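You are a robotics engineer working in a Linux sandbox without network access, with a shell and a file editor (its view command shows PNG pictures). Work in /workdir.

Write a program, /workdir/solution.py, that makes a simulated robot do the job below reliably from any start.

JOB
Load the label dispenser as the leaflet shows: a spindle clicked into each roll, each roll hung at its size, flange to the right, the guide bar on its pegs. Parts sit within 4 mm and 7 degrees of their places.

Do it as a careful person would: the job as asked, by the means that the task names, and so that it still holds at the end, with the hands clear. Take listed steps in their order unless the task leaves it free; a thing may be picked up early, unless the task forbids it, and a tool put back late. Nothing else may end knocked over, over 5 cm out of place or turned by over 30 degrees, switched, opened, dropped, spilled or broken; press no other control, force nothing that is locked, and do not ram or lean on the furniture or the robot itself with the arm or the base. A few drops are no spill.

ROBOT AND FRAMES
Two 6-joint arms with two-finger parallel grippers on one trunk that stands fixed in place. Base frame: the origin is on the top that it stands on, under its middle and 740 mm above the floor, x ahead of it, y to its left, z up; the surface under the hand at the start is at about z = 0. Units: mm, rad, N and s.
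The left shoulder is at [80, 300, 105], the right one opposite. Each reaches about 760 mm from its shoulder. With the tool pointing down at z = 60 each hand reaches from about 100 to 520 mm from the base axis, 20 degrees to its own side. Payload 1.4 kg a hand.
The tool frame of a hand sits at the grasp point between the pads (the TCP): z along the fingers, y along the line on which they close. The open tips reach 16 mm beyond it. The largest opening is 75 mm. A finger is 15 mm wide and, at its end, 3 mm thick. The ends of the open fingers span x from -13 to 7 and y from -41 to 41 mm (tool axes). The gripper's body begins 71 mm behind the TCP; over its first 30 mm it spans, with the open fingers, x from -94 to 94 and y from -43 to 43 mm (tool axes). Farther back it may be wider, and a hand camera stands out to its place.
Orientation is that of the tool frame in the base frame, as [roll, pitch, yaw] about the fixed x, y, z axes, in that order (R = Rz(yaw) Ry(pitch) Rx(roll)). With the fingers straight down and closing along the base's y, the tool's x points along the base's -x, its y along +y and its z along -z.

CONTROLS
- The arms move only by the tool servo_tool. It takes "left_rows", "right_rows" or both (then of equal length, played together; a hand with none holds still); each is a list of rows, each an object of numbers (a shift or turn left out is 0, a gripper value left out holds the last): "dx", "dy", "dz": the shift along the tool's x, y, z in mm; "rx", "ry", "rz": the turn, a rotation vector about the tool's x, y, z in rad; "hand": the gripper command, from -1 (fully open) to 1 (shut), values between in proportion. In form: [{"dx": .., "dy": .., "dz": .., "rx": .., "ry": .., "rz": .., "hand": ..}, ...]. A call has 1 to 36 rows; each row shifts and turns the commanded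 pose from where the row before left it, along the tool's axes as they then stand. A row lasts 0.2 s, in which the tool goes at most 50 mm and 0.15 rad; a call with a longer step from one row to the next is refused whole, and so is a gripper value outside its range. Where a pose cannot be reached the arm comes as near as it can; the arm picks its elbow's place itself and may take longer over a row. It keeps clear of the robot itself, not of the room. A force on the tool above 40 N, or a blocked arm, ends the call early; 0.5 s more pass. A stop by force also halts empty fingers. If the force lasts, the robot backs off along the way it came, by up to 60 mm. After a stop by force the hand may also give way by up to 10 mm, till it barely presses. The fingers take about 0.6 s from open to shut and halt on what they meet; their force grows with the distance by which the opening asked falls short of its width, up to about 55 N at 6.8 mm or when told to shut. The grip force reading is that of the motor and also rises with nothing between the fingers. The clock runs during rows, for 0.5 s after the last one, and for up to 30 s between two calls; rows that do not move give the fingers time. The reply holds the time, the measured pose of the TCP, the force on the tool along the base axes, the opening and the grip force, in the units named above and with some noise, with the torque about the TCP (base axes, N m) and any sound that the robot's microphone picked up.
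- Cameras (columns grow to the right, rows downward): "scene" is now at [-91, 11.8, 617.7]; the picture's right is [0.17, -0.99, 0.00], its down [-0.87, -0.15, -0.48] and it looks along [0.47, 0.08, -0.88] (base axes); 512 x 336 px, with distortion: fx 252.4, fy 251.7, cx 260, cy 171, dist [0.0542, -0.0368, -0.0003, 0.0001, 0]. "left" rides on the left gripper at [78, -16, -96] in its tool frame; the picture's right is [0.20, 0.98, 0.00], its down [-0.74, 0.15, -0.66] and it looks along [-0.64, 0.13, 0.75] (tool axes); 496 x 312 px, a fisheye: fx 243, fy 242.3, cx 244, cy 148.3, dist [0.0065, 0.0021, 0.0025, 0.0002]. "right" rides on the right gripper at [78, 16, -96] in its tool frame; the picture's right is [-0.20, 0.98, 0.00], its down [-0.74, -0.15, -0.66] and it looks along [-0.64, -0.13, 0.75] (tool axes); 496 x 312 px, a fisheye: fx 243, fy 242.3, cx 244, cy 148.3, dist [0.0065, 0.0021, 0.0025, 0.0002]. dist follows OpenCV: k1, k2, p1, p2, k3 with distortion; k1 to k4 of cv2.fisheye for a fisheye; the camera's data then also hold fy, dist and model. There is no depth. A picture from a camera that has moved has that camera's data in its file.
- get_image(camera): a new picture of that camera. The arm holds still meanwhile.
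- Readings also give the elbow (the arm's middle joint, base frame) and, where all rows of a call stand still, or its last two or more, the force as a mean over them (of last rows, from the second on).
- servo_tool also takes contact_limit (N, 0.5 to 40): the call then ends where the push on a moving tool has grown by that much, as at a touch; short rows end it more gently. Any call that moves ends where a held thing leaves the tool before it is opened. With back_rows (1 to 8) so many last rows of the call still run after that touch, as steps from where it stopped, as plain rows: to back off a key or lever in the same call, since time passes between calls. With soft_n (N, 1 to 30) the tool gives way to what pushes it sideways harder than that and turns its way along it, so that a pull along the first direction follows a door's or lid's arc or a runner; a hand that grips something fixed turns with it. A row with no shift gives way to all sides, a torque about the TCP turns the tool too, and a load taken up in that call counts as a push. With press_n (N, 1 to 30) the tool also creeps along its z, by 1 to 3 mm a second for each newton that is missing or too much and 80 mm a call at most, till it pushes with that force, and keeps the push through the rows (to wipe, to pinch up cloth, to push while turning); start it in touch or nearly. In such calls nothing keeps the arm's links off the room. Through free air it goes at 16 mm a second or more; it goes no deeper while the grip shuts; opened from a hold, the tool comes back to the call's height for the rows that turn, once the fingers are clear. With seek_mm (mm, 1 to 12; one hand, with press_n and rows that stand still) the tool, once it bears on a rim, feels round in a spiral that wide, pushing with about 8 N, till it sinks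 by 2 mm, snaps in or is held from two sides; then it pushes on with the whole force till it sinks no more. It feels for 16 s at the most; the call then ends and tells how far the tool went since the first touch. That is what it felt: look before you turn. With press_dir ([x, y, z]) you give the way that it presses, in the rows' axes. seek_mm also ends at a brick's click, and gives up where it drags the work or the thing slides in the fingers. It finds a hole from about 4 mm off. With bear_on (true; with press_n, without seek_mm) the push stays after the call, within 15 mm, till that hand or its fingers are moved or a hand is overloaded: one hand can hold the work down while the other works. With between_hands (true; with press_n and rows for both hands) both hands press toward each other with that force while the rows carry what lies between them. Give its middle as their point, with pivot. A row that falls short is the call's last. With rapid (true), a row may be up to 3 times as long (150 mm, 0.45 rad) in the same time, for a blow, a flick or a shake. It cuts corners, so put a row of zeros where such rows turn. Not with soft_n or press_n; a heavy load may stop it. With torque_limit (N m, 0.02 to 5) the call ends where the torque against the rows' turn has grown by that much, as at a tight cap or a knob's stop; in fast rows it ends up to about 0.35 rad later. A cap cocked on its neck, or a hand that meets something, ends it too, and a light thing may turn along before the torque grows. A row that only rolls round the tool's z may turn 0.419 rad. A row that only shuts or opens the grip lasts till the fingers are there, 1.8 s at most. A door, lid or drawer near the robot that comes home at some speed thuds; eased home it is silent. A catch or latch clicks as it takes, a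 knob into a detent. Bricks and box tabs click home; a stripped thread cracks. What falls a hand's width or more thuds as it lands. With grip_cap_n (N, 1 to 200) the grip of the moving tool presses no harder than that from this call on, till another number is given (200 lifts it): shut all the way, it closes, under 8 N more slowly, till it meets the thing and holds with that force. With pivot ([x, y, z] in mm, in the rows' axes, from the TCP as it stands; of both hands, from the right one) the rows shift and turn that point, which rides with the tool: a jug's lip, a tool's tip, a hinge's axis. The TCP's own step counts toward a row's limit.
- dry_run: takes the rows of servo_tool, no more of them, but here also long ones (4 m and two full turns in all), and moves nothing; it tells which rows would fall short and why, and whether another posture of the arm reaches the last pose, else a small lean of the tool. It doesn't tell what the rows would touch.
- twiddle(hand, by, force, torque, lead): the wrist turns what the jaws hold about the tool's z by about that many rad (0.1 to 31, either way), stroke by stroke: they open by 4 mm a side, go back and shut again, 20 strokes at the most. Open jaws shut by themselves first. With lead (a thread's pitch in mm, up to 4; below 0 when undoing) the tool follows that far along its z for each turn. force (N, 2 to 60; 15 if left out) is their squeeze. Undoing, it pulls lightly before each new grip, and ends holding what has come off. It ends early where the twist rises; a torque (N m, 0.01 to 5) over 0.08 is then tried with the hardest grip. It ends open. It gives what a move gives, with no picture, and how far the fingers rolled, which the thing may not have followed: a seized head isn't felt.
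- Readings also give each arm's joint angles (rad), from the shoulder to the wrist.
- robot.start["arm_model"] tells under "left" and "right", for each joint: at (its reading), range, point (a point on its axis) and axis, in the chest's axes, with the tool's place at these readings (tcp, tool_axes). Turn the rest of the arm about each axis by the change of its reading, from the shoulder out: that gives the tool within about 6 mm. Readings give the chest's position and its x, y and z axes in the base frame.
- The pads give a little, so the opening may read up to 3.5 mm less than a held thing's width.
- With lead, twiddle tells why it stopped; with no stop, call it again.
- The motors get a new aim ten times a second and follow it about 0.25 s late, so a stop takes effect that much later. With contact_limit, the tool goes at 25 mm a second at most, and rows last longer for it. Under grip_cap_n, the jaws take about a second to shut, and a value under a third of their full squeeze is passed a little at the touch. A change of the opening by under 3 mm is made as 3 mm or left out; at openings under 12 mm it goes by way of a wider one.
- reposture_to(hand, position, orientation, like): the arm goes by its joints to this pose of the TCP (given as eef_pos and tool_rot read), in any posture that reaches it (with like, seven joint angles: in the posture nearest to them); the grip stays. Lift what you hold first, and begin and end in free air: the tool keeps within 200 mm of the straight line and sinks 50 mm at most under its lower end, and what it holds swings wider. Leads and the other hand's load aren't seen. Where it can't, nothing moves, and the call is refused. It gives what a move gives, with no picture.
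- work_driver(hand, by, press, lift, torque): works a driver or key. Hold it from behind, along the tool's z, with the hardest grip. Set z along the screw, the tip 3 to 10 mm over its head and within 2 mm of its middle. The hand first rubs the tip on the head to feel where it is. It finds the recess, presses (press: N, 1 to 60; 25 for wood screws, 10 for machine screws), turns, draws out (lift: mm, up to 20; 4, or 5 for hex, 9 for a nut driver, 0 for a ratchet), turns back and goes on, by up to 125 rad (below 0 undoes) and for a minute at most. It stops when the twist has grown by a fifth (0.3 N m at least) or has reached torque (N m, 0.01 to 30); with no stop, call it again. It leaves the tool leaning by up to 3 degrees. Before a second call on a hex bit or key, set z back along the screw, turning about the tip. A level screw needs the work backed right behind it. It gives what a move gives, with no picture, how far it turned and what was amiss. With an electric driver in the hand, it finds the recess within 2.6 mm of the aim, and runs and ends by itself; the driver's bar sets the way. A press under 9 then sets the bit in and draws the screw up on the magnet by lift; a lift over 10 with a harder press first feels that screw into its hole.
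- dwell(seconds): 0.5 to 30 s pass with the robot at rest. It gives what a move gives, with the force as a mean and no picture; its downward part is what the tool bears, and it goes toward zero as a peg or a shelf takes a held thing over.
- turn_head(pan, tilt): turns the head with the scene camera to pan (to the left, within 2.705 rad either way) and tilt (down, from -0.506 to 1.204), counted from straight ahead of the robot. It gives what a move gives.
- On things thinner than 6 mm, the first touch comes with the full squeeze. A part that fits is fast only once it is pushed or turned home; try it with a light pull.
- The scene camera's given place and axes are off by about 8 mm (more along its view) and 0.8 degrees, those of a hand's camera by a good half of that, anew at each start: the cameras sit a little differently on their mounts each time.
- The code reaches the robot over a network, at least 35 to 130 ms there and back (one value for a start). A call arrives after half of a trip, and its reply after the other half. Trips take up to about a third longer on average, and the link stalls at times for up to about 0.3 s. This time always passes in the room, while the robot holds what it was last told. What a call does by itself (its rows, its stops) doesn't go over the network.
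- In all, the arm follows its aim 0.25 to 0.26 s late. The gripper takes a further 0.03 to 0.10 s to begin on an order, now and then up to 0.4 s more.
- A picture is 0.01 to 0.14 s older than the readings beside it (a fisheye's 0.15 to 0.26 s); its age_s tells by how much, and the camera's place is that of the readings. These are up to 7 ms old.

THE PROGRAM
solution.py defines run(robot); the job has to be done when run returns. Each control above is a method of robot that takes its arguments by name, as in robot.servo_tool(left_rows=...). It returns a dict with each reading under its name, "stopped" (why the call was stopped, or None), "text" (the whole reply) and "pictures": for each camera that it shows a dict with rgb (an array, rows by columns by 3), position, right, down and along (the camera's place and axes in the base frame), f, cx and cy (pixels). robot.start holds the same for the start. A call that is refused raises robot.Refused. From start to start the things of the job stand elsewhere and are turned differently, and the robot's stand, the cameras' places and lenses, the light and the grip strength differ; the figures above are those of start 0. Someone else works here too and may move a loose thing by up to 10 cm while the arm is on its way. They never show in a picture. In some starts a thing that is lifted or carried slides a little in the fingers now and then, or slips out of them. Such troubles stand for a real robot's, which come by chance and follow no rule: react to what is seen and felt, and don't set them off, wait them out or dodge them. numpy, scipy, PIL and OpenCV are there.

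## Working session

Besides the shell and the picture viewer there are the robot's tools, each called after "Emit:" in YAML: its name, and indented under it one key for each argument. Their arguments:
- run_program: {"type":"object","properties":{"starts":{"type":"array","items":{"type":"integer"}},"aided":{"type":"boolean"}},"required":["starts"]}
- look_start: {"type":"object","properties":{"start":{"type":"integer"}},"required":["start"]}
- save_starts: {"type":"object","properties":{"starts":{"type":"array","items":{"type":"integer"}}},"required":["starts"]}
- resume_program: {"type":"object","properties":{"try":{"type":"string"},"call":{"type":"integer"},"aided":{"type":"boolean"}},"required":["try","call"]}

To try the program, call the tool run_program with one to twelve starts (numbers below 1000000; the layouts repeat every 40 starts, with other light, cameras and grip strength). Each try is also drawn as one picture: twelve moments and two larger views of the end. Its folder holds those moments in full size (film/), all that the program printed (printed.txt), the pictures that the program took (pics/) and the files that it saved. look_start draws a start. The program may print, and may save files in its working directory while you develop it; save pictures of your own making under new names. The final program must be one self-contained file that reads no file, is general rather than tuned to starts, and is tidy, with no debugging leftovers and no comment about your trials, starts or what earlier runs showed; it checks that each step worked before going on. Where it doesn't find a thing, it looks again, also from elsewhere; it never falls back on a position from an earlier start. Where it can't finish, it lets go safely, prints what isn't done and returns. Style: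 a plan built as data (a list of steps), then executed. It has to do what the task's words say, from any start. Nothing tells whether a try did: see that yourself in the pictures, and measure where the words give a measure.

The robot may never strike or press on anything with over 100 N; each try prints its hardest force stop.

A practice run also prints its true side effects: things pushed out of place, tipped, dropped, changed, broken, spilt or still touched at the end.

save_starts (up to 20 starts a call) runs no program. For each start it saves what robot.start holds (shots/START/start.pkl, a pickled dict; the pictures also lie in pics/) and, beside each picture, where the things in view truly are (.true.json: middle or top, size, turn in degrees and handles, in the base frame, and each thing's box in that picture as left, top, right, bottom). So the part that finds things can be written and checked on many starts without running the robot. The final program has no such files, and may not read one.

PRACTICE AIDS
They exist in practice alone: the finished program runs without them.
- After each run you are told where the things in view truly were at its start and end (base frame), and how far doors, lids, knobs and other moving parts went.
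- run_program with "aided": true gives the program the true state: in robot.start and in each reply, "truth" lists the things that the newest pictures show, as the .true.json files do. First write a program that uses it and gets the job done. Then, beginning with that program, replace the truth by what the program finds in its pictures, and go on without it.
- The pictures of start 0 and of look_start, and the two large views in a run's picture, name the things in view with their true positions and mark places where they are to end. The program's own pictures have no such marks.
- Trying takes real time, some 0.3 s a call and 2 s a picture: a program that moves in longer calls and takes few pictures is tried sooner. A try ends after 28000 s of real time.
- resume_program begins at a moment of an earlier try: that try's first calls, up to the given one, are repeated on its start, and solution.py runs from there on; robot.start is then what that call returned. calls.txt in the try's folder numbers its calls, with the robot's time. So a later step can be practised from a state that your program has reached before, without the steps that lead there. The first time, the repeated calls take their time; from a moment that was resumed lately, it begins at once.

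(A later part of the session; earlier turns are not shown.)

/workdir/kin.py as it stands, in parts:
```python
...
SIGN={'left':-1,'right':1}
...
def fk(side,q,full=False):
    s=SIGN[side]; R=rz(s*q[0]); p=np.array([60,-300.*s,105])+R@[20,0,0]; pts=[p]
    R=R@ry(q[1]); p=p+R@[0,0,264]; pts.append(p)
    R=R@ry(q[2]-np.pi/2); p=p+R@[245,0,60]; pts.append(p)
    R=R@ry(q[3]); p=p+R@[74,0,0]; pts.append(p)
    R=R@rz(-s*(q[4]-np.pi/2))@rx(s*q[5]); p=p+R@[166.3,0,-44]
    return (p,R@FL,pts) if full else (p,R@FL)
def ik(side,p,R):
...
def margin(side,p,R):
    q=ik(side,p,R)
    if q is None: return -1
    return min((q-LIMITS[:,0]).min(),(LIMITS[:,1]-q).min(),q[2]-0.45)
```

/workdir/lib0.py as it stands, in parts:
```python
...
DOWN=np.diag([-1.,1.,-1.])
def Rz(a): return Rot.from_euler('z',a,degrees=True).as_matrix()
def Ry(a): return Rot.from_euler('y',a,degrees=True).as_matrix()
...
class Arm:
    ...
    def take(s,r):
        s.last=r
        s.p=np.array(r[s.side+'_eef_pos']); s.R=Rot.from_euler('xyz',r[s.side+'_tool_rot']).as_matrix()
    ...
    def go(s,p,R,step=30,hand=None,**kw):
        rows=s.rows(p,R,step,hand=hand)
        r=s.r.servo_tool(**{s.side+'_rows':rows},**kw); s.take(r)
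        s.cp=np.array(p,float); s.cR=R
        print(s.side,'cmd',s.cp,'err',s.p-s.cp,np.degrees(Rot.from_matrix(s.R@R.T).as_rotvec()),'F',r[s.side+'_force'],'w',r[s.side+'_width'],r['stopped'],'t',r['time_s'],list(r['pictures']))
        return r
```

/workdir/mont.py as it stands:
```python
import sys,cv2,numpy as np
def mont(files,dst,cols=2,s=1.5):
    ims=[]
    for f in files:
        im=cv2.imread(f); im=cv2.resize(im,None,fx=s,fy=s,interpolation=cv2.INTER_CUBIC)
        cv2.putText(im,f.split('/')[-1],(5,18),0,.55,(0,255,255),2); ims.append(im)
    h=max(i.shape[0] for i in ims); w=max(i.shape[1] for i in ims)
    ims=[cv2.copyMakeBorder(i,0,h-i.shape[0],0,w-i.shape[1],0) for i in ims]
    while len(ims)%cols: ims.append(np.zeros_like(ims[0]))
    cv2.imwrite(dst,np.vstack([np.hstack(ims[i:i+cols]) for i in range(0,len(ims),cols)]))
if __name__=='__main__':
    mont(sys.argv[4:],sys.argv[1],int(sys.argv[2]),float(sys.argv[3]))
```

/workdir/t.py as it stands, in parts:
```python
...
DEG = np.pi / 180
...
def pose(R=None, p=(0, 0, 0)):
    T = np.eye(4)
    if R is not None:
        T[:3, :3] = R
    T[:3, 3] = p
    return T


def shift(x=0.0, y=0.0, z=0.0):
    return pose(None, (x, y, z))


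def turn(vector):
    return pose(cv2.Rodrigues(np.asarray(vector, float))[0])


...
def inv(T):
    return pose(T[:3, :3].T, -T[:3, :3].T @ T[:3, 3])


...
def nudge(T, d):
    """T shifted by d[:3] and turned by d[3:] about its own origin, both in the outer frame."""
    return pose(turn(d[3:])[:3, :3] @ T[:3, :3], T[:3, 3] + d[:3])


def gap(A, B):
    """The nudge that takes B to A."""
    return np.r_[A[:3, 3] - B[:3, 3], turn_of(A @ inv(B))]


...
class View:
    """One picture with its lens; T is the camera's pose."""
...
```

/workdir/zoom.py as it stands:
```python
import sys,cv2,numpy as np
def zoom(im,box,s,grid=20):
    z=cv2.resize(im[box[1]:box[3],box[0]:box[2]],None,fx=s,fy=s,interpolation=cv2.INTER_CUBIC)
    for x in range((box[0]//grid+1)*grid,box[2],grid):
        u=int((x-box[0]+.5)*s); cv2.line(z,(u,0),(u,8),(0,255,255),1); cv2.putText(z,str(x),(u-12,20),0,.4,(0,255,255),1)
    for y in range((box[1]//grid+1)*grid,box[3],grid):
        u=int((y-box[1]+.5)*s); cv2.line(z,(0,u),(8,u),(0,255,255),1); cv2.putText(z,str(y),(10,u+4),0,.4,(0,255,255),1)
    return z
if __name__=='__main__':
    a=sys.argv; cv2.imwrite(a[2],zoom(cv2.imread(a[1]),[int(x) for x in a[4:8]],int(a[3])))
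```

View /workdir/v/a.png

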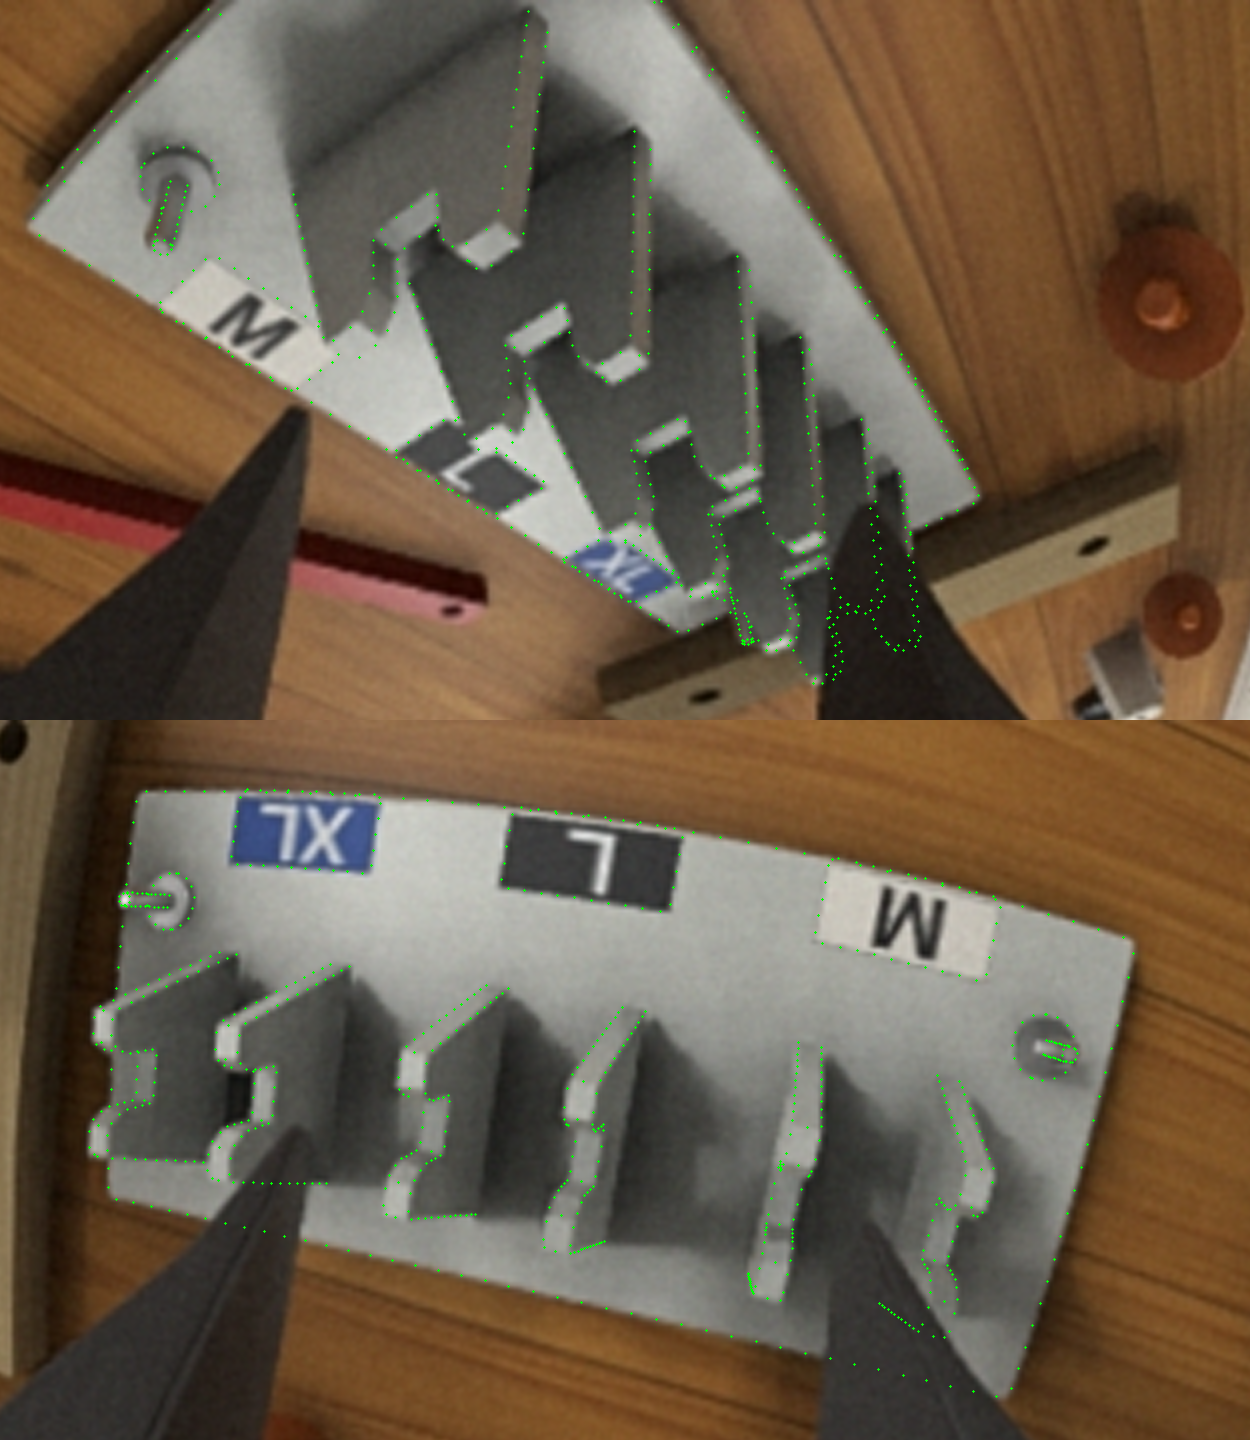

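```bash
cd /workdir; cat > cal.py <<'E'
import pickle
from scipy.optimize import least_squares
np.set_printoptions(precision=2, suppress=True, linewidth=160)
Rot=Rotation
exec(open('kin.py').read())
log=pickle.load(open('runs/005_start0/log.pkl','rb'))[:32]
v,Ts,scs=pickle.load(open('fitd.pkl','rb'))
D=shift(290,24,0)@turn([0,0,-86*DEG])
def grav(side,q):
    def U(q):
        p,R,pts=fk(side,q,True); 
        return 9.81e-3*(1.0*(pts[0][2]+pts[1][2])/2+.9*(pts[1][2]+pts[2][2])/2+.4*pts[2][2]+.4*pts[3][2]+.7*(p-44*R[:,0]-100*R[:,2])[2])
    return np.array([(U(q+d)-U(q-d))/.002 for d in np.eye(6)*.001])
for side in ('left','right'):
    I=[i for i,l in enumerate(log) if l['side']==side and scs[i]>.6]
    dat=[]
    for i in I:
        l=log[i]; r=l['read']; Tt=pose(Rot.from_euler('xyz',r[side+'_tool_rot']).as_matrix(),r[side+'_eef_pos'])
        q=ik(side,Tt[:3,3],Tt[:3,:3]); qc=ik(side,l['cp'],l['cR']); w=View(l['pic'])
        dat.append((q,qc,inv(Tt)@w.T,D@inv(Ts[i]),grav(side,q)))
    M=np.median([d[2] for d in dat],0)
    print(side,'mount spread',np.std([gap(d[2],dat[0][2])*[1,1,1,57,57,57] for d in dat],0))
    for name,use in (('off',[0]),('off+mount',[0,1]),('+grav',[0,1,2]),('+back',[0,1,2,3]),('+base',[0,1,2,4]),('+scale',[0,1,2,4,5]),('all',[0,1,2,3,4,5])):
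        def res(x):
            X=np.zeros((6,6)); X[use]=x.reshape(-1,6); out=[]
            for q,qc,Mi,Tc,g in dat:
                p,R=fk(side,q+DEG*(X[0]-X[2]*g+X[3]*np.sign(q-qc)+X[5]*(q-[0,.4,1.4,1,1.57,0]))); T=nudge(pose(R,p),X[4]*[1,1,1,0,0,DEG])@nudge(Mi,X[1]*[1,1,1,DEG,DEG,DEG])
                out.append(gap(T@shift(0,0,200),Tc@shift(0,0,200))*[1,1,1,1/DEG*3,1/DEG*3,1/DEG*3])
            return np.r_[np.ravel(out),x*.05]
        r=least_squares(res,np.zeros(6*len(use))); e=r.fun[:6*len(dat)].reshape(-1,6)/[1,1,1,3,3,3]
        print(name,'rms',np.sqrt((e**2).mean(0)),'\n',r.x.reshape(-1,6))
    print(np.array([d[4] for d in dat]).std(0),np.array([d[4] for d in dat]).mean(0))
E
cat src/a_geom.py src/b_vision.py cal.py > t.py; time python3 t.py
```

```text
left mount spread [0.19 0.22 0.13 0.03 0.05 0.03]
off rms [3.31 4.15 1.68 0.47 0.46 0.22] 
 [[-1.71  1.89 -0.49  1.19 -0.15 -2.37]]
off+mount rms [1.04 1.61 1.32 0.41 0.36 0.23] 
 [[-1.64  0.7  -0.53  2.21 -0.33  1.05]
 [-5.58  5.06  6.62 -0.44  0.22  3.28]]
+grav rms [0.71 1.06 0.78 0.41 0.3  0.23] 
 [[ -1.57   0.4  -10.68   3.1   -0.21   1.  ]
 [ -5.33   5.09   9.89  -0.33   0.23   3.14]
 [ -0.     0.06   1.84   0.14   1.07   0.  ]]
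+back rms [0.7  0.99 0.72 0.37 0.3  0.18] 
 [[ -1.54   0.59 -10.78   3.01  -0.22   0.94]
 [ -5.28   5.05   8.96  -0.32   0.18   3.08]
 [ -0.     0.05   1.88  -0.15   1.41  -0.  ]
 [  0.14  -0.09  -0.08  -0.03  -0.01   0.  ]]
+base rms [0.51 0.45 0.43 0.11 0.18 0.17] 
 [[ 0.12 -0.95  2.9   2.17 -0.12  1.04]
 [-5.17  2.6   4.61 -0.33  0.05  1.89]
 [-0.    0.03 -0.4   1.46  1.39 -0.  ]
 [13.05 -0.47 -2.41  0.    0.    0.31]]
+scale rms [0.48 0.42 0.39 0.1  0.17 0.13] 
 [[  0.53  -6.28   1.86   3.39  -0.09   1.17]
 [ -5.18   2.86   3.57  -0.3    0.01   2.02]
 [  0.     0.76  -0.45   0.73 -10.52  -0.  ]
 [ 12.4    0.24  -7.57  -0.     0.     0.3 ]
 [ -0.48  -4.77   0.18  -0.48  -5.22   0.01]]
all rms [0.38 0.25 0.36 0.1  0.17 0.09] 
 [[ 0.4  -3.95  2.57  3.12 -0.11  0.54]
 [-5.31  1.37  2.51 -0.33  0.01  1.34]
 [ 0.    0.43 -0.51  0.94 -1.47 -0.  ]
 [ 0.1   0.1   0.08  0.07 -0.    0.  ]
 [13.48 -0.26 -7.88  0.    0.    0.33]
 [-0.2  -2.55  0.05 -0.36 -1.3   0.  ]]
[0.   1.45 0.17 0.17 0.12 0.  ] [ 0.   -5.7  -5.04 -0.23  0.    0.  ]
right mount spread [0.17 0.32 0.14 0.04 0.04 0.06]
off rms [1.63 1.39 1.06 0.3  0.49 0.21] 
 [[-0.84  0.55  0.1   1.69  1.    0.21]]
off+mount rms [0.95 1.05 1.02 0.22 0.24 0.2 ] 
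 [[-0.86  0.41 -0.11  1.77  0.86 -0.97]
 [-0.03  3.    0.55  0.28  0.56  1.12]]
+grav rms [0.77 0.82 0.92 0.27 0.19 0.19] 
 [[-0.88  0.69 -1.    1.9   0.81 -1.27]
 [ 0.06  3.67  1.39  0.33  0.51  1.4 ]
 [ 0.   -0.03  0.12  0.72 -0.19  0.  ]]
+back rms [0.37 0.59 0.84 0.23 0.2  0.14] 
 [[-0.89  0.94  1.06  1.64  0.79 -0.73]
 [ 0.31  2.46 -0.02  0.35  0.47  0.84]
 [ 0.   -0.05 -0.25  0.73 -0.3   0.  ]
 [ 0.19 -0.06 -0.15 -0.1   0.1   0.07]]
+base rms [0.74 0.45 0.84 0.13 0.21 0.19] 
 [[ 0.37 -1.04  5.83  1.55  0.86 -0.33]
 [-0.27  3.36 -1.91  0.38  0.52  1.01]
 [ 0.    0.03 -0.92  1.38  0.27  0.  ]
 [10.3   0.7  -3.39  0.    0.   -0.68]]
+scale rms [0.69 0.42 0.8  0.13 0.2  0.15] 
 [[ 1.04 -5.76  6.95  1.86  0.89 -0.27]
 [-0.28  3.28 -5.05  0.37  0.47  0.92]
 [ 0.    0.61 -1.16  1.36 10.29 -0.  ]
 [11.21  1.07 -7.5  -0.    0.   -0.78]
 [-0.6  -4.31 -0.45 -0.37  4.3  -0.02]]
all rms [0.37 0.3  0.76 0.13 0.19 0.11] 
 [[ 0.55 -3.92  4.83  1.55  0.85 -0.  ]
 [-0.06  2.5  -2.68  0.37  0.46  0.57]
 [ 0.    0.46 -0.82  1.3   6.8   0.  ]
 [ 0.16  0.01 -0.05 -0.04  0.11  0.07]
 [ 9.47 -1.25 -3.48  0.   -0.   -0.84]
 [-0.12 -2.99 -0.06  0.06  3.    0.03]]
[0.   1.32 0.17 0.17 0.13 0.  ] [ 0.   -6.94 -5.   -0.19  0.02  0.  ]
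real	0m4.273s
user	0m4.437s
sys	0m0.036s
```

```bash
cd /workdir; sed -i 's/^D=shift(290,24,0)@turn(\[0,0,-86\*DEG\])$/D=shift(290,24,0)@turn([0,0,-86*DEG])@shift(0,-12.5,0)/' cal.py; sed -i "s/for name,use in .*/for name,use in (('off+mount',[0,1]),('+back',[0,1,3]),('+grav',[0,1,2]),('+back',[0,1,2,3]),('+base',[0,1,2,3,4])):/; s/return np.r_\[np.ravel(out),x\*.05\]/return np.r_[np.ravel(out),(X*[[.3]*6,[.1]*3+[1]*3,[1,1,1,.2,.2,1],[.3]*6,[.5]*6,[1]*6]).ravel()]/" cal.py; cat src/a_geom.py src/b_vision.py cal.py > t.py; time python3 t.py
```

```text
left mount spread [0.19 0.22 0.13 0.03 0.05 0.03]
off+mount rms [0.64 0.67 0.45 0.18 0.27 0.16] 
 [[ 0.14 -0.34  1.48  1.49 -0.16 -0.45]
 [-5.6  -1.    2.73 -0.4   0.    0.1 ]]
+back rms [0.63 0.43 0.45 0.14 0.22 0.09] 
 [[ 0.19 -0.27  1.5   1.42 -0.14 -0.43]
 [-5.56 -0.96  2.27 -0.41 -0.02  0.08]
 [ 0.13  0.08  0.06  0.11  0.07  0.01]]
+grav rms [0.52 0.49 0.47 0.13 0.19 0.17] 
 [[ 0.16 -0.59  1.27  1.88 -0.11 -0.41]
 [-5.52 -0.9   5.44 -0.35  0.03  0.09]
 [ 0.    0.03 -0.07  1.24  1.21  0.  ]]
+back rms [0.44 0.31 0.4  0.13 0.18 0.1 ] 
 [[ 0.18 -0.63  1.05  1.67 -0.12 -0.42]
 [-5.49 -1.01  4.31 -0.36  0.    0.09]
 [ 0.    0.05  0.01  1.09  1.4  -0.  ]
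 [ 0.11  0.13  0.11  0.08 -0.01 -0.  ]]
+base rms [0.43 0.28 0.38 0.11 0.17 0.1 ] 
 [[ 0.23 -0.74  0.78  1.77 -0.12 -0.69]
 [-5.57 -1.11  4.24 -0.34  0.02  0.11]
 [-0.    0.05  0.06  1.    1.52 -0.  ]
 [ 0.11  0.11  0.09  0.06 -0.    0.  ]
 [ 0.27 -0.1  -0.44  0.    0.    0.36]]
[0.   1.45 0.17 0.17 0.12 0.  ] [ 0.   -5.7  -5.04 -0.23  0.    0.  ]
right mount spread [0.17 0.32 0.14 0.04 0.04 0.06]
off+mount rms [0.72 0.59 1.28 0.2  0.31 0.2 ] 
 [[ 0.56 -0.99  2.45  0.8   0.79  1.36]
 [-0.02  1.37 -3.16  0.55  0.55  0.13]]
+back rms [0.46 0.42 1.14 0.21 0.29 0.15] 
 [[ 0.57 -0.96  2.7   0.53  0.79  1.37]
 [-0.15  1.23 -4.45  0.56  0.52  0.13]
 [ 0.16  0.1   0.24  0.17  0.1   0.02]]
+grav rms [0.72 0.54 0.88 0.24 0.28 0.2 ] 
 [[ 0.59 -1.76  3.55  0.91  0.84  1.39]
 [-0.11  1.33 -2.02  0.51  0.55  0.14]
 [-0.    0.1  -0.25  0.61  0.71  0.  ]]
+back rms [0.44 0.43 0.85 0.23 0.29 0.15] 
 [[ 0.59 -1.83  3.01  0.64  0.84  1.39]
 [-0.19  1.2  -3.64  0.5   0.53  0.13]
 [ 0.    0.12 -0.09  0.31  0.51  0.  ]
 [ 0.14  0.17  0.2   0.14  0.06  0.02]]
+base rms [0.4  0.38 0.78 0.11 0.21 0.12] 
 [[ 0.56 -1.27  1.87  1.04  0.86  0.62]
 [ 0.01  1.27 -2.54  0.36  0.48  0.04]
 [ 0.    0.1  -0.04  0.55  0.15  0.  ]
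 [ 0.16  0.14  0.13  0.08  0.1   0.04]
 [-1.66 -1.48 -0.61  0.    0.   -0.88]]
[0.   1.32 0.17 0.17 0.13 0.  ] [ 0.   -6.94 -5.   -0.19  0.02  0.  ]
real	0m2.323s
user	0m2.484s
sys	0m0.044s
```

```bash
cd /workdir; cat > e3.py <<'E'
def jmove(robot,a,p,R,hand=None):
    side=a.side
    q0=ik(side,a.cp,a.cR); q1=ik(side,p,R); m=int(np.abs(q1-q0).max()/.07)+3
    rows=[]
    for i in range(m):
        pp,RR=fk(side,q0+(q1-q0)*(i+1)/m); rows+=a.rows(pp,RR,45,.145,hand); a.cp,a.cR=pp,RR
    rows+=[{}]
    for i in range(0,len(rows),36): a.take(robot.servo_tool(**{side+'_rows':rows[i:i+36]}))
    print(side,'err',a.p-a.cp,np.degrees(Rot.from_matrix(a.R@a.cR.T).as_rotvec()),a.last['stopped'],round(margin(side,p,R),2))
def run(robot):
    log=[]; t0=time.time()
    A={s:Arm(robot,s) for s in ('left','right')}; L,R=A['left'],A['right']; st={}
    def snap(cam,tag):
        r=robot.get_image(camera=cam); log.append(dict(pic=r['pictures'][cam],cam=cam,tag=tag,read={k:v for k,v in st['a'].last.items() if k not in('pictures','truth')}))
    def mv(a,p,Rm,hand=None): jmove(robot,a,np.array(p,float),Rm,hand); st['a']=a
    def grip(a,h): a.take(robot.servo_tool(**{a.side+'_rows':[{'hand':h},{},{}]})); st['a']=a
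    for a in (L,R): mv(a,[300,-300*SIGN[a.side],200],Ry(-20)@DOWN)
    for a in (L,R):
        s=-SIGN[a.side]; mv(a,[190,s*520,180],Rz(s*60)@Ry(-10)@DOWN)
    robot.turn_head(pan=0,tilt=1.05); snap('scene','park')
    for a in (L,R): mv(a,[300,-300*SIGN[a.side],220],Ry(-20)@DOWN)
    for a in (L,R):
        mv(a,[330,-250*SIGN[a.side],380],Ry(-100)@DOWN)
        for h in (-1,-.5,0,.5,1):
            grip(a,h); snap(a.side,'finger')
        grip(a,-1)
    mv(L,[300,190,380],Rz(-90)@Ry(-95)@DOWN)
    robot.turn_head(pan=0,tilt=.75)
    for yaw,pitch,roll,h in ((0,-90,0,-1),(0,-90,90,-1),(0,-90,-90,-1),(0,-90,45,-1),(0,-90,-45,-1),(40,-90,0,-1),(40,-90,90,-1),(0,-90,90,1),(0,-90,-90,1),(0,-90,0,1)):
        mv(R,[370,-20,270],Rz(yaw)@Ry(pitch)@Rz(roll)@DOWN,h); snap('left','shape'); snap('scene','shape')
    pickle.dump(log,open('log.pkl','wb'))
    # stiction
    mv(L,[300,300,220],Ry(-20)@DOWN)
    mv(R,[300,-200,150],Ry(-10)@DOWN)
    for ax in range(3):
        for d in (1,1,1,1,1,-1,-1,-1,-1,-1,-1,-1,-1):
            p=R.cp.copy(); p[ax]+=d; R.go(p,R.cR)
    print('real',time.time()-t0)
E
cat lib0.py kin.py e3.py > solution.py
```

```text
(no output)
```

Emit:
run_program:
  starts: [0]

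```text
start 0: the program ran to its end; ended at 176 s after 110 calls; force stops 0; side effects: none; picture: runs/006_start0/film.png
truly, at the start (base frame, mm): dispenser base middle [290.0, 24.0, 32.0], turned -86.0 degrees; label roll middle [257.0, 266.0, 28.0], turned -78.0 degrees; label roll middle [432.0, 170.0, 10.0], turned 10.0 degrees; label roll middle [179.0, 250.0, 28.0], turned 22.0 degrees; guide bar middle [156.0, 67.0, 6.0], turned 112.0 degrees; roll spindle middle [299.0, -214.0, 15.0], turned 105.0 degrees; roll spindle middle [429.0, -271.0, 15.0], turned -68.0 degrees; roll spindle middle [427.0, -34.0, 15.0], turned -33.0 degrees; cone holder middle [400.0, -322.0, 21.0], turned -90.0 degrees; cone holder middle [315.0, -322.0, 21.0], turned -90.0 degrees; cone dish middle [399.0, -405.0, 6.0], turned -90.0 degrees; loading block middle [257.0, 266.0, 9.0], turned -78.0 degrees; cone dish middle [307.0, -405.0, 6.0], turned -90.0 degrees; cone holder middle [230.0, -322.0, 21.0], turned -90.0 degrees; spindle block middle [310.0, -150.0, 9.0], turned -90.0 degrees; cone dish middle [215.0, -405.0, 6.0], turned -90.0 degrees
truly, at the end (base frame, mm): dispenser base middle [290.0, 24.0, 32.0], turned -86.0 degrees; label roll middle [257.0, 266.0, 28.0], turned -78.0 degrees; label roll middle [432.0, 170.0, 10.0], turned 10.0 degrees; label roll middle [179.0, 250.0, 28.0], turned 22.0 degrees; guide bar middle [156.0, 67.0, 6.0], turned 112.0 degrees; roll spindle middle [299.0, -214.0, 15.0], turned 105.0 degrees; roll spindle middle [429.0, -271.0, 15.0], turned -68.0 degrees; roll spindle middle [427.0, -34.0, 15.0], turned -33.0 degrees; spindle block middle [310.0, -150.0, 9.0], turned -90.0 degrees; cone holder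 middle [315.0, -322.0, 21.0], turned -90.0 degrees; cone holder middle [230.0, -322.0, 21.0], turned -90.0 degrees; cone holder middle [400.0, -322.0, 21.0], turned -90.0 degrees; cone dish middle [307.0, -405.0, 6.0], turned -90.0 degrees; cone dish middle [215.0, -405.0, 6.0], turned -90.0 degrees; cone dish middle [399.0, -405.0, 6.0], turned -90.0 degrees; loading block middle [257.0, 266.0, 9.0], turned -78.0 degrees
[2.6, -0.3, 0.1] w 0.0 None t 159.8 []
right cmd [ 297. -195.  150.] err [ 2.6  0.4 -0. ] [-0.2   0.32  0.06] F [-0.5, -1.1, -0.7] w 0.0 None t 160.5 []
right cmd [ 297. -196.  150.] err [ 2.6  1.4 -0. ] [-0.2   0.32  0.06] F [0.7, -0.7, 1.3] w 0.0 None t 161.3 []
right cmd [ 297. -197.  150.] err [ 2.7  2.  -0. ] [-0.2   0.32 -0.07] F [1.3, 0.4, 0.1] w 0.0 None t 162.0 []
right cmd [ 297. -198.  150.] err [ 2.8  2.2 -0.1] [-0.2   0.32 -0.13] F [0.6, 1.0, 0.7] w 0.0 None t 162.8 []
right cmd [ 297. -199.  150.] err [ 2.9  2.9 -0.1] [-0.2   0.32 -0.13] F [1.6, 1.8, 1.2] w 0.0 None t 163.5 []
right cmd [ 297. -200.  150.] err [ 3.1  3.  -0.2] [-0.2   0.32 -0.13] F [2.2, 1.7, 1.3] w 0.0 None t 164.3 []
right cmd [ 297. -201.  150.] err [3.5 3.5 0.2] [-0.2   0.2  -0.24] F [4.0, 1.3, 3.3] w 0.0 None t 165.0 []
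right cmd [ 297. -202.  150.] err [ 2.6  3.  -0.4] [-0.31  0.43 -0.26] F [0.6, 1.8, 0.9] w 0.0 None t 165.8 []
right cmd [ 297. -203.  150.] err [ 3.1  2.6 -0.3] [-0.31  0.43 -0.26] F [1.6, 2.1, 1.1] w 0.0 None t 166.6 []
right cmd [ 297. -203.  151.] err [ 3.1  2.6 -1.3] [-0.31  0.43 -0.26] F [2.2, 2.5, 1.7] w 0.0 None t 167.3 []
right cmd [ 297. -203.  152.] err [ 2.7  2.3 -2.2] [-0.37  0.49 -0.27] F [0.8, 1.7, 0.2] w 0.0 None t 168.1 []
right cmd [ 297. -203.  153.] err [ 1.2  1.8 -3. ] [-0.48  0.83 -0.29] F [0.5, 1.8, -1.8] w 0.0 None t 168.8 []
right cmd [ 297. -203.  154.] err [ 1.2  1.8 -4. ] [-0.48  0.83 -0.29] F [0.9, 0.9, -1.8] w 0.0 None t 169.6 []
right cmd [ 297. -203.  155.] err [ 0.1  1.4 -4.5] [-0.6   0.95 -0.19] F [-2.4, 0.2, -4.6] w 0.0 None t 170.3 []
right cmd [ 297. -203.  154.] err [ 0.1  1.4 -3. ] [-0.6   0.95 -0.19] F [-0.1, 0.9, -1.9] w 0.0 None t 171.1 []
right cmd [ 297. -203.  153.] err [ 0.1  1.5 -2.1] [-0.6   0.95 -0.19] F [2.8, 0.7, 1.8] w 0.0 None t 171.8 []
right cmd [ 297. -203.  152.] err [ 0.1  1.5 -1. ] [-0.6   0.95 -0.19] F [2.1, 0.8, 0.9] w 0.0 None t 172.6 []
right cmd [ 297. -203.  151.] err [ 0.5  1.6 -0.1] [-0.48  0.89 -0.17] F [2.7, 1.4, 1.4] w 0.0 None t 173.3 []
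right cmd [ 297. -203.  150.] err [1.3 1.9 0.8] [-0.48  0.72 -0.29] F [2.0, 1.6, 2.5] w 0.0 None t 174.1 []
right cmd [ 297. -203.  149.] err [0.8 1.3 0.9] [-0.48  0.78 -0.29] F [2.0, 1.8, 2.0] w 0.0 None t 174.9 []
right cmd [ 297. -203.  148.] err [0.7 1.5 0.5] [-0.48  0.78 -0.17] F [1.7, 1.2, 2.4] w 0.0 None t 175.6 []
right cmd [ 297. -203.  147.] err [0.9 1.6 0.8] [-0.37  0.72 -0.27] F [2.2, 1.0, 2.6] w 0.0 None t 176.4 []
real 110.34215426445007
```

```bash
cd /workdir; R=$(ls -d runs/*/ | tail -1); cut -c1-110 $R/printed.txt; python3 mont.py v/a.png 4 0.95 $(ls $R/pics/*.png | sed -n '4,5p;7p;9p;15,26p')
```

```text
left err [-0.4 -1.2 -0.3] [-0.09  0.52  0.18] None 0.24
right err [-0.   1.4  0.1] [ 0.19  0.52 -0.02] None 0.24
left err [ 54.8 -65.8  12.9] [ -2.22  -4.72 -18.73] stopped in row 18 (left hand): the arm was blocked (forear
right err [-0.8  2.7 -0.2] [0.07 0.28 0.34] None 0.16
left err [-22.5 -79.9  20.8] [ -1.71  -3.29 -17.47] None 0.16
right err [-0.4 -0.5 -4.4] [ 0.31  1.61 -0.62] None 0.16
left err [-49.8 -80.5  28.2] [ -1.39  -4.03 -17.36] None 0.63
right err [ 1.4 -0.8  0.4] [0.11 0.9  0.3 ] None 0.63
left err [-102.4 -112.6  138.8] [-35.42   8.84  -8.09] None -1.42
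right err [ 0.4 -2.  -3.1] [-0.52  0.88  0.4 ] None 0.44
right err [ 1.4 -1.6 -0.8] [0.57 0.93 0.16] None 0.38
right err [ 1.5  3.2 -0.2] [-0.29  0.53 -0.1 ] None 0.49
right err [ 2.1 -1.2  0.2] [1.12 0.57 0.28] None 0.4
right err [1.2 4.3 0.3] [-0.21  0.57 -0.39] None 0.49
right err [2.7 3.8 5.3] [ 0.9   0.06 -0.29] None 0.73
right err [0.9 1.  4.5] [0.68 0.44 0.21] None 0.49
right err [ 0.8 -1.5 -2.5] [-0.58  1.1   0.5 ] None 0.38
right err [1.1 3.1 3.6] [0.11 0.24 0.01] None 0.49
right err [ 1.3 -0.6 -1.1] [0.99 0.24 0.17] None 0.44
left err [-119.4 -221.8  102. ] [-34.43   8.43  -7.24] None 0.16
right err [-0.9  0.7 -1.2] [-0.32  0.32  0.27] None 0.27
right cmd [ 301. -200.  150.] err [-1.1  0.7 -1.3] [-0.32  0.32  0.27] F [-3.4, -0.7, -2.1] w 0.0 None t 147.6
right cmd [ 302. -200.  150.] err [-1.6  0.5 -1.3] [-0.32  0.32  0.15] F [-3.3, -0.4, -2.5] w 0.0 None t 148.4
right cmd [ 303. -200.  150.] err [-1.1  1.1 -1.4] [-0.43  0.32  0.13] F [-2.7, -0.1, -1.4] w 0.0 None t 149.1
right cmd [ 304. -200.  150.] err [-1.2  0.9 -0.4] [-0.26  0.14  0.05] F [-3.6, -0.4, -2.4] w 0.0 None t 149.9
right cmd [ 305. -200.  150.] err [-1.2  0.9 -0.6] [-0.26  0.14  0.05] F [-3.1, -0.9, -2.8] w 0.0 None t 150.7
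right cmd [ 304. -200.  150.] err [-0.2  0.9 -0.5] [-0.26  0.15 -0.08] F [-2.8, 0.0, -1.8] w 0.0 None t 151.4 
right cmd [ 303. -200.  150.] err [ 0.7  1.  -0.4] [-0.26  0.15 -0.08] F [-1.6, -0.1, -2.1] w 0.0 None t 152.2
right cmd [ 302. -200.  150.] err [ 1.7  1.1 -0.4] [-0.26  0.14  0.05] F [-0.6, 0.5, 0.3] w 0.0 None t 152.9 [
right cmd [ 301. -200.  150.] err [ 2.5  1.3 -0.3] [-0.26  0.14  0.05] F [1.0, 0.2, 0.0] w 0.0 None t 153.7 []
right cmd [ 300. -200.  150.] err [ 3.7  1.8 -0.3] [-0.26  0.14  0.16] F [1.5, 0.3, 0.5] w 0.0 None t 154.5 []
right cmd [ 299. -200.  150.] err [ 4.4  2.2 -0.2] [-0.26  0.14  0.16] F [2.9, -0.5, 0.6] w 0.0 None t 155.2 [
right cmd [ 298. -200.  150.] err [4.5 2.  0.5] [-0.2   0.09  0.06] F [2.5, 1.7, 1.8] w 0.0 None t 156.0 []
right cmd [ 297. -200.  150.] err [4.5 1.7 0.2] [-0.26  0.14  0.05] F [3.9, 0.0, 1.9] w 0.0 None t 156.7 []
right cmd [ 297. -199.  150.] err [ 4.1  1.2 -0.1] [-0.26  0.15 -0.08] F [3.6, 0.4, 2.0] w 0.0 None t 157.5 []
right cmd [ 297. -198.  150.] err [3.7 0.8 0.1] [-0.32  0.32 -0.09] F [1.8, 0.7, -0.2] w 0.0 None t 158.2 []
right cmd [ 297. -197.  150.] err [ 3.   1.1 -0. ] [-0.2   0.32  0.06] F [0.6, -0.4, -1.4] w 0.0 None t 159.0 
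right cmd [ 297. -196.  150.] err [ 2.7  0.7 -0.2] [-0.2   0.32  0.06] F [2.6, -0.3, 0.1] w 0.0 None t 159.8 [
right cmd [ 297. -195.  150.] err [ 2.6  0.4 -0. ] [-0.2   0.32  0.06] F [-0.5, -1.1, -0.7] w 0.0 None t 160.5
right cmd [ 297. -196.  150.] err [ 2.6  1.4 -0. ] [-0.2   0.32  0.06] F [0.7, -0.7, 1.3] w 0.0 None t 161.3 [
right cmd [ 297. -197.  150.] err [ 2.7  2.  -0. ] [-0.2   0.32 -0.07] F [1.3, 0.4, 0.1] w 0.0 None t 162.0 []
right cmd [ 297. -198.  150.] err [ 2.8  2.2 -0.1] [-0.2   0.32 -0.13] F [0.6, 1.0, 0.7] w 0.0 None t 162.8 []
right cmd [ 297. -199.  150.] err [ 2.9  2.9 -0.1] [-0.2   0.32 -0.13] F [1.6, 1.8, 1.2] w 0.0 None t 163.5 []
right cmd [ 297. -200.  150.] err [ 3.1  3.  -0.2] [-0.2   0.32 -0.13] F [2.2, 1.7, 1.3] w 0.0 None t 164.3 []
right cmd [ 297. -201.  150.] err [3.5 3.5 0.2] [-0.2   0.2  -0.24] F [4.0, 1.3, 3.3] w 0.0 None t 165.0 []
right cmd [ 297. -202.  150.] err [ 2.6  3.  -0.4] [-0.31  0.43 -0.26] F [0.6, 1.8, 0.9] w 0.0 None t 165.8 []
right cmd [ 297. -203.  150.] err [ 3.1  2.6 -0.3] [-0.31  0.43 -0.26] F [1.6, 2.1, 1.1] w 0.0 None t 166.6 []
right cmd [ 297. -203.  151.] err [ 3.1  2.6 -1.3] [-0.31  0.43 -0.26] F [2.2, 2.5, 1.7] w 0.0 None t 167.3 []
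right cmd [ 297. -203.  152.] err [ 2.7  2.3 -2.2] [-0.37  0.49 -0.27] F [0.8, 1.7, 0.2] w 0.0 None t 168.1 []
right cmd [ 297. -203.  153.] err [ 1.2  1.8 -3. ] [-0.48  0.83 -0.29] F [0.5, 1.8, -1.8] w 0.0 None t 168.8 [
right cmd [ 297. -203.  154.] err [ 1.2  1.8 -4. ] [-0.48  0.83 -0.29] F [0.9, 0.9, -1.8] w 0.0 None t 169.6 [
right cmd [ 297. -203.  155.] err [ 0.1  1.4 -4.5] [-0.6   0.95 -0.19] F [-2.4, 0.2, -4.6] w 0.0 None t 170.3 
right cmd [ 297. -203.  154.] err [ 0.1  1.4 -3. ] [-0.6   0.95 -0.19] F [-0.1, 0.9, -1.9] w 0.0 None t 171.1 
right cmd [ 297. -203.  153.] err [ 0.1  1.5 -2.1] [-0.6   0.95 -0.19] F [2.8, 0.7, 1.8] w 0.0 None t 171.8 []
right cmd [ 297. -203.  152.] err [ 0.1  1.5 -1. ] [-0.6   0.95 -0.19] F [2.1, 0.8, 0.9] w 0.0 None t 172.6 []
right cmd [ 297. -203.  151.] err [ 0.5  1.6 -0.1] [-0.48  0.89 -0.17] F [2.7, 1.4, 1.4] w 0.0 None t 173.3 []
right cmd [ 297. -203.  150.] err [1.3 1.9 0.8] [-0.48  0.72 -0.29] F [2.0, 1.6, 2.5] w 0.0 None t 174.1 []
right cmd [ 297. -203.  149.] err [0.8 1.3 0.9] [-0.48  0.78 -0.29] F [2.0, 1.8, 2.0] w 0.0 None t 174.9 []
right cmd [ 297. -203.  148.] err [0.7 1.5 0.5] [-0.48  0.78 -0.17] F [1.7, 1.2, 2.4] w 0.0 None t 175.6 []
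right cmd [ 297. -203.  147.] err [0.9 1.6 0.8] [-0.37  0.72 -0.27] F [2.2, 1.0, 2.6] w 0.0 None t 176.4 []
real 110.34215426445007
```

View /workdir/v/a.png

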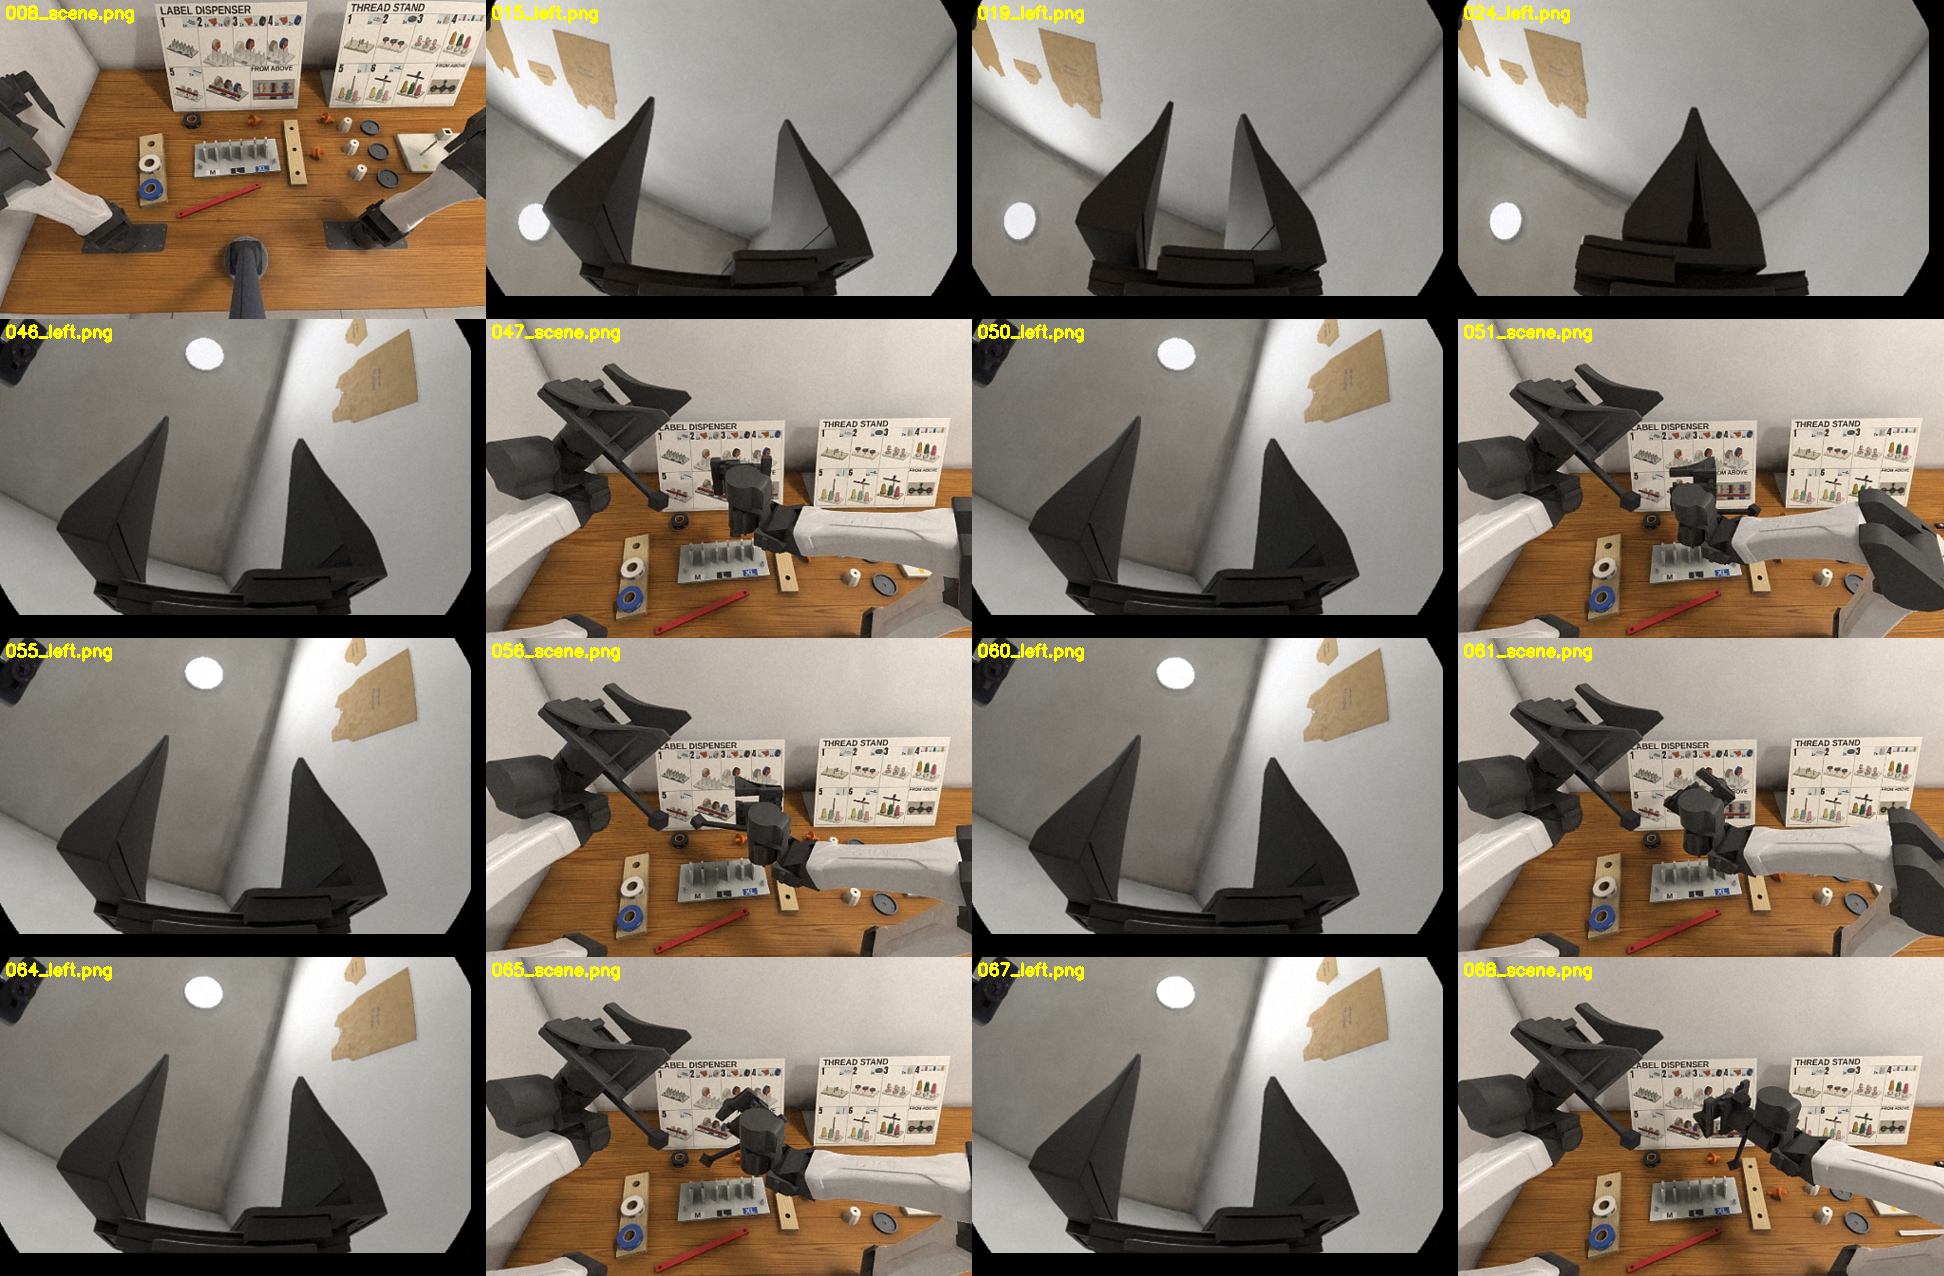

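```bash
cd /workdir; R=$(ls -d runs/*/ | tail -1); sed -n 3p $R/printed.txt; python3 - <<E
import pickle
l=pickle.load(open('$R/log.pkl','rb'))
print({k:v for k,v in l[0]['read'].items() if k.startswith('left')})
E
python3 zoom.py $R/pics/008_scene.png v/a.png 3 0 0 512 336;
```

```text
left err [ 54.8 -65.8  12.9] [ -2.22  -4.72 -18.73] stopped in row 18 (left hand): the arm was blocked (forearm on something outside); the commanded pose is now the measured one 0.16
{'left_eef_pos': [244.6, 454.3, 192.9], 'left_tool_rot': [-3.056, 0.195, -2.405], 'left_force': [1.9, -3.5, -0.1], 'left_ft_torque': [-0.07, 0.04, 0.01], 'left_width': 75.0, 'left_finger_force': 0.1, 'left_joint angles': [-0.756, -0.096, 0.0, 1.632, 1.414, 1.48, -0.019], 'left_elbow': [56.1, 296.0, 368.2]}
```

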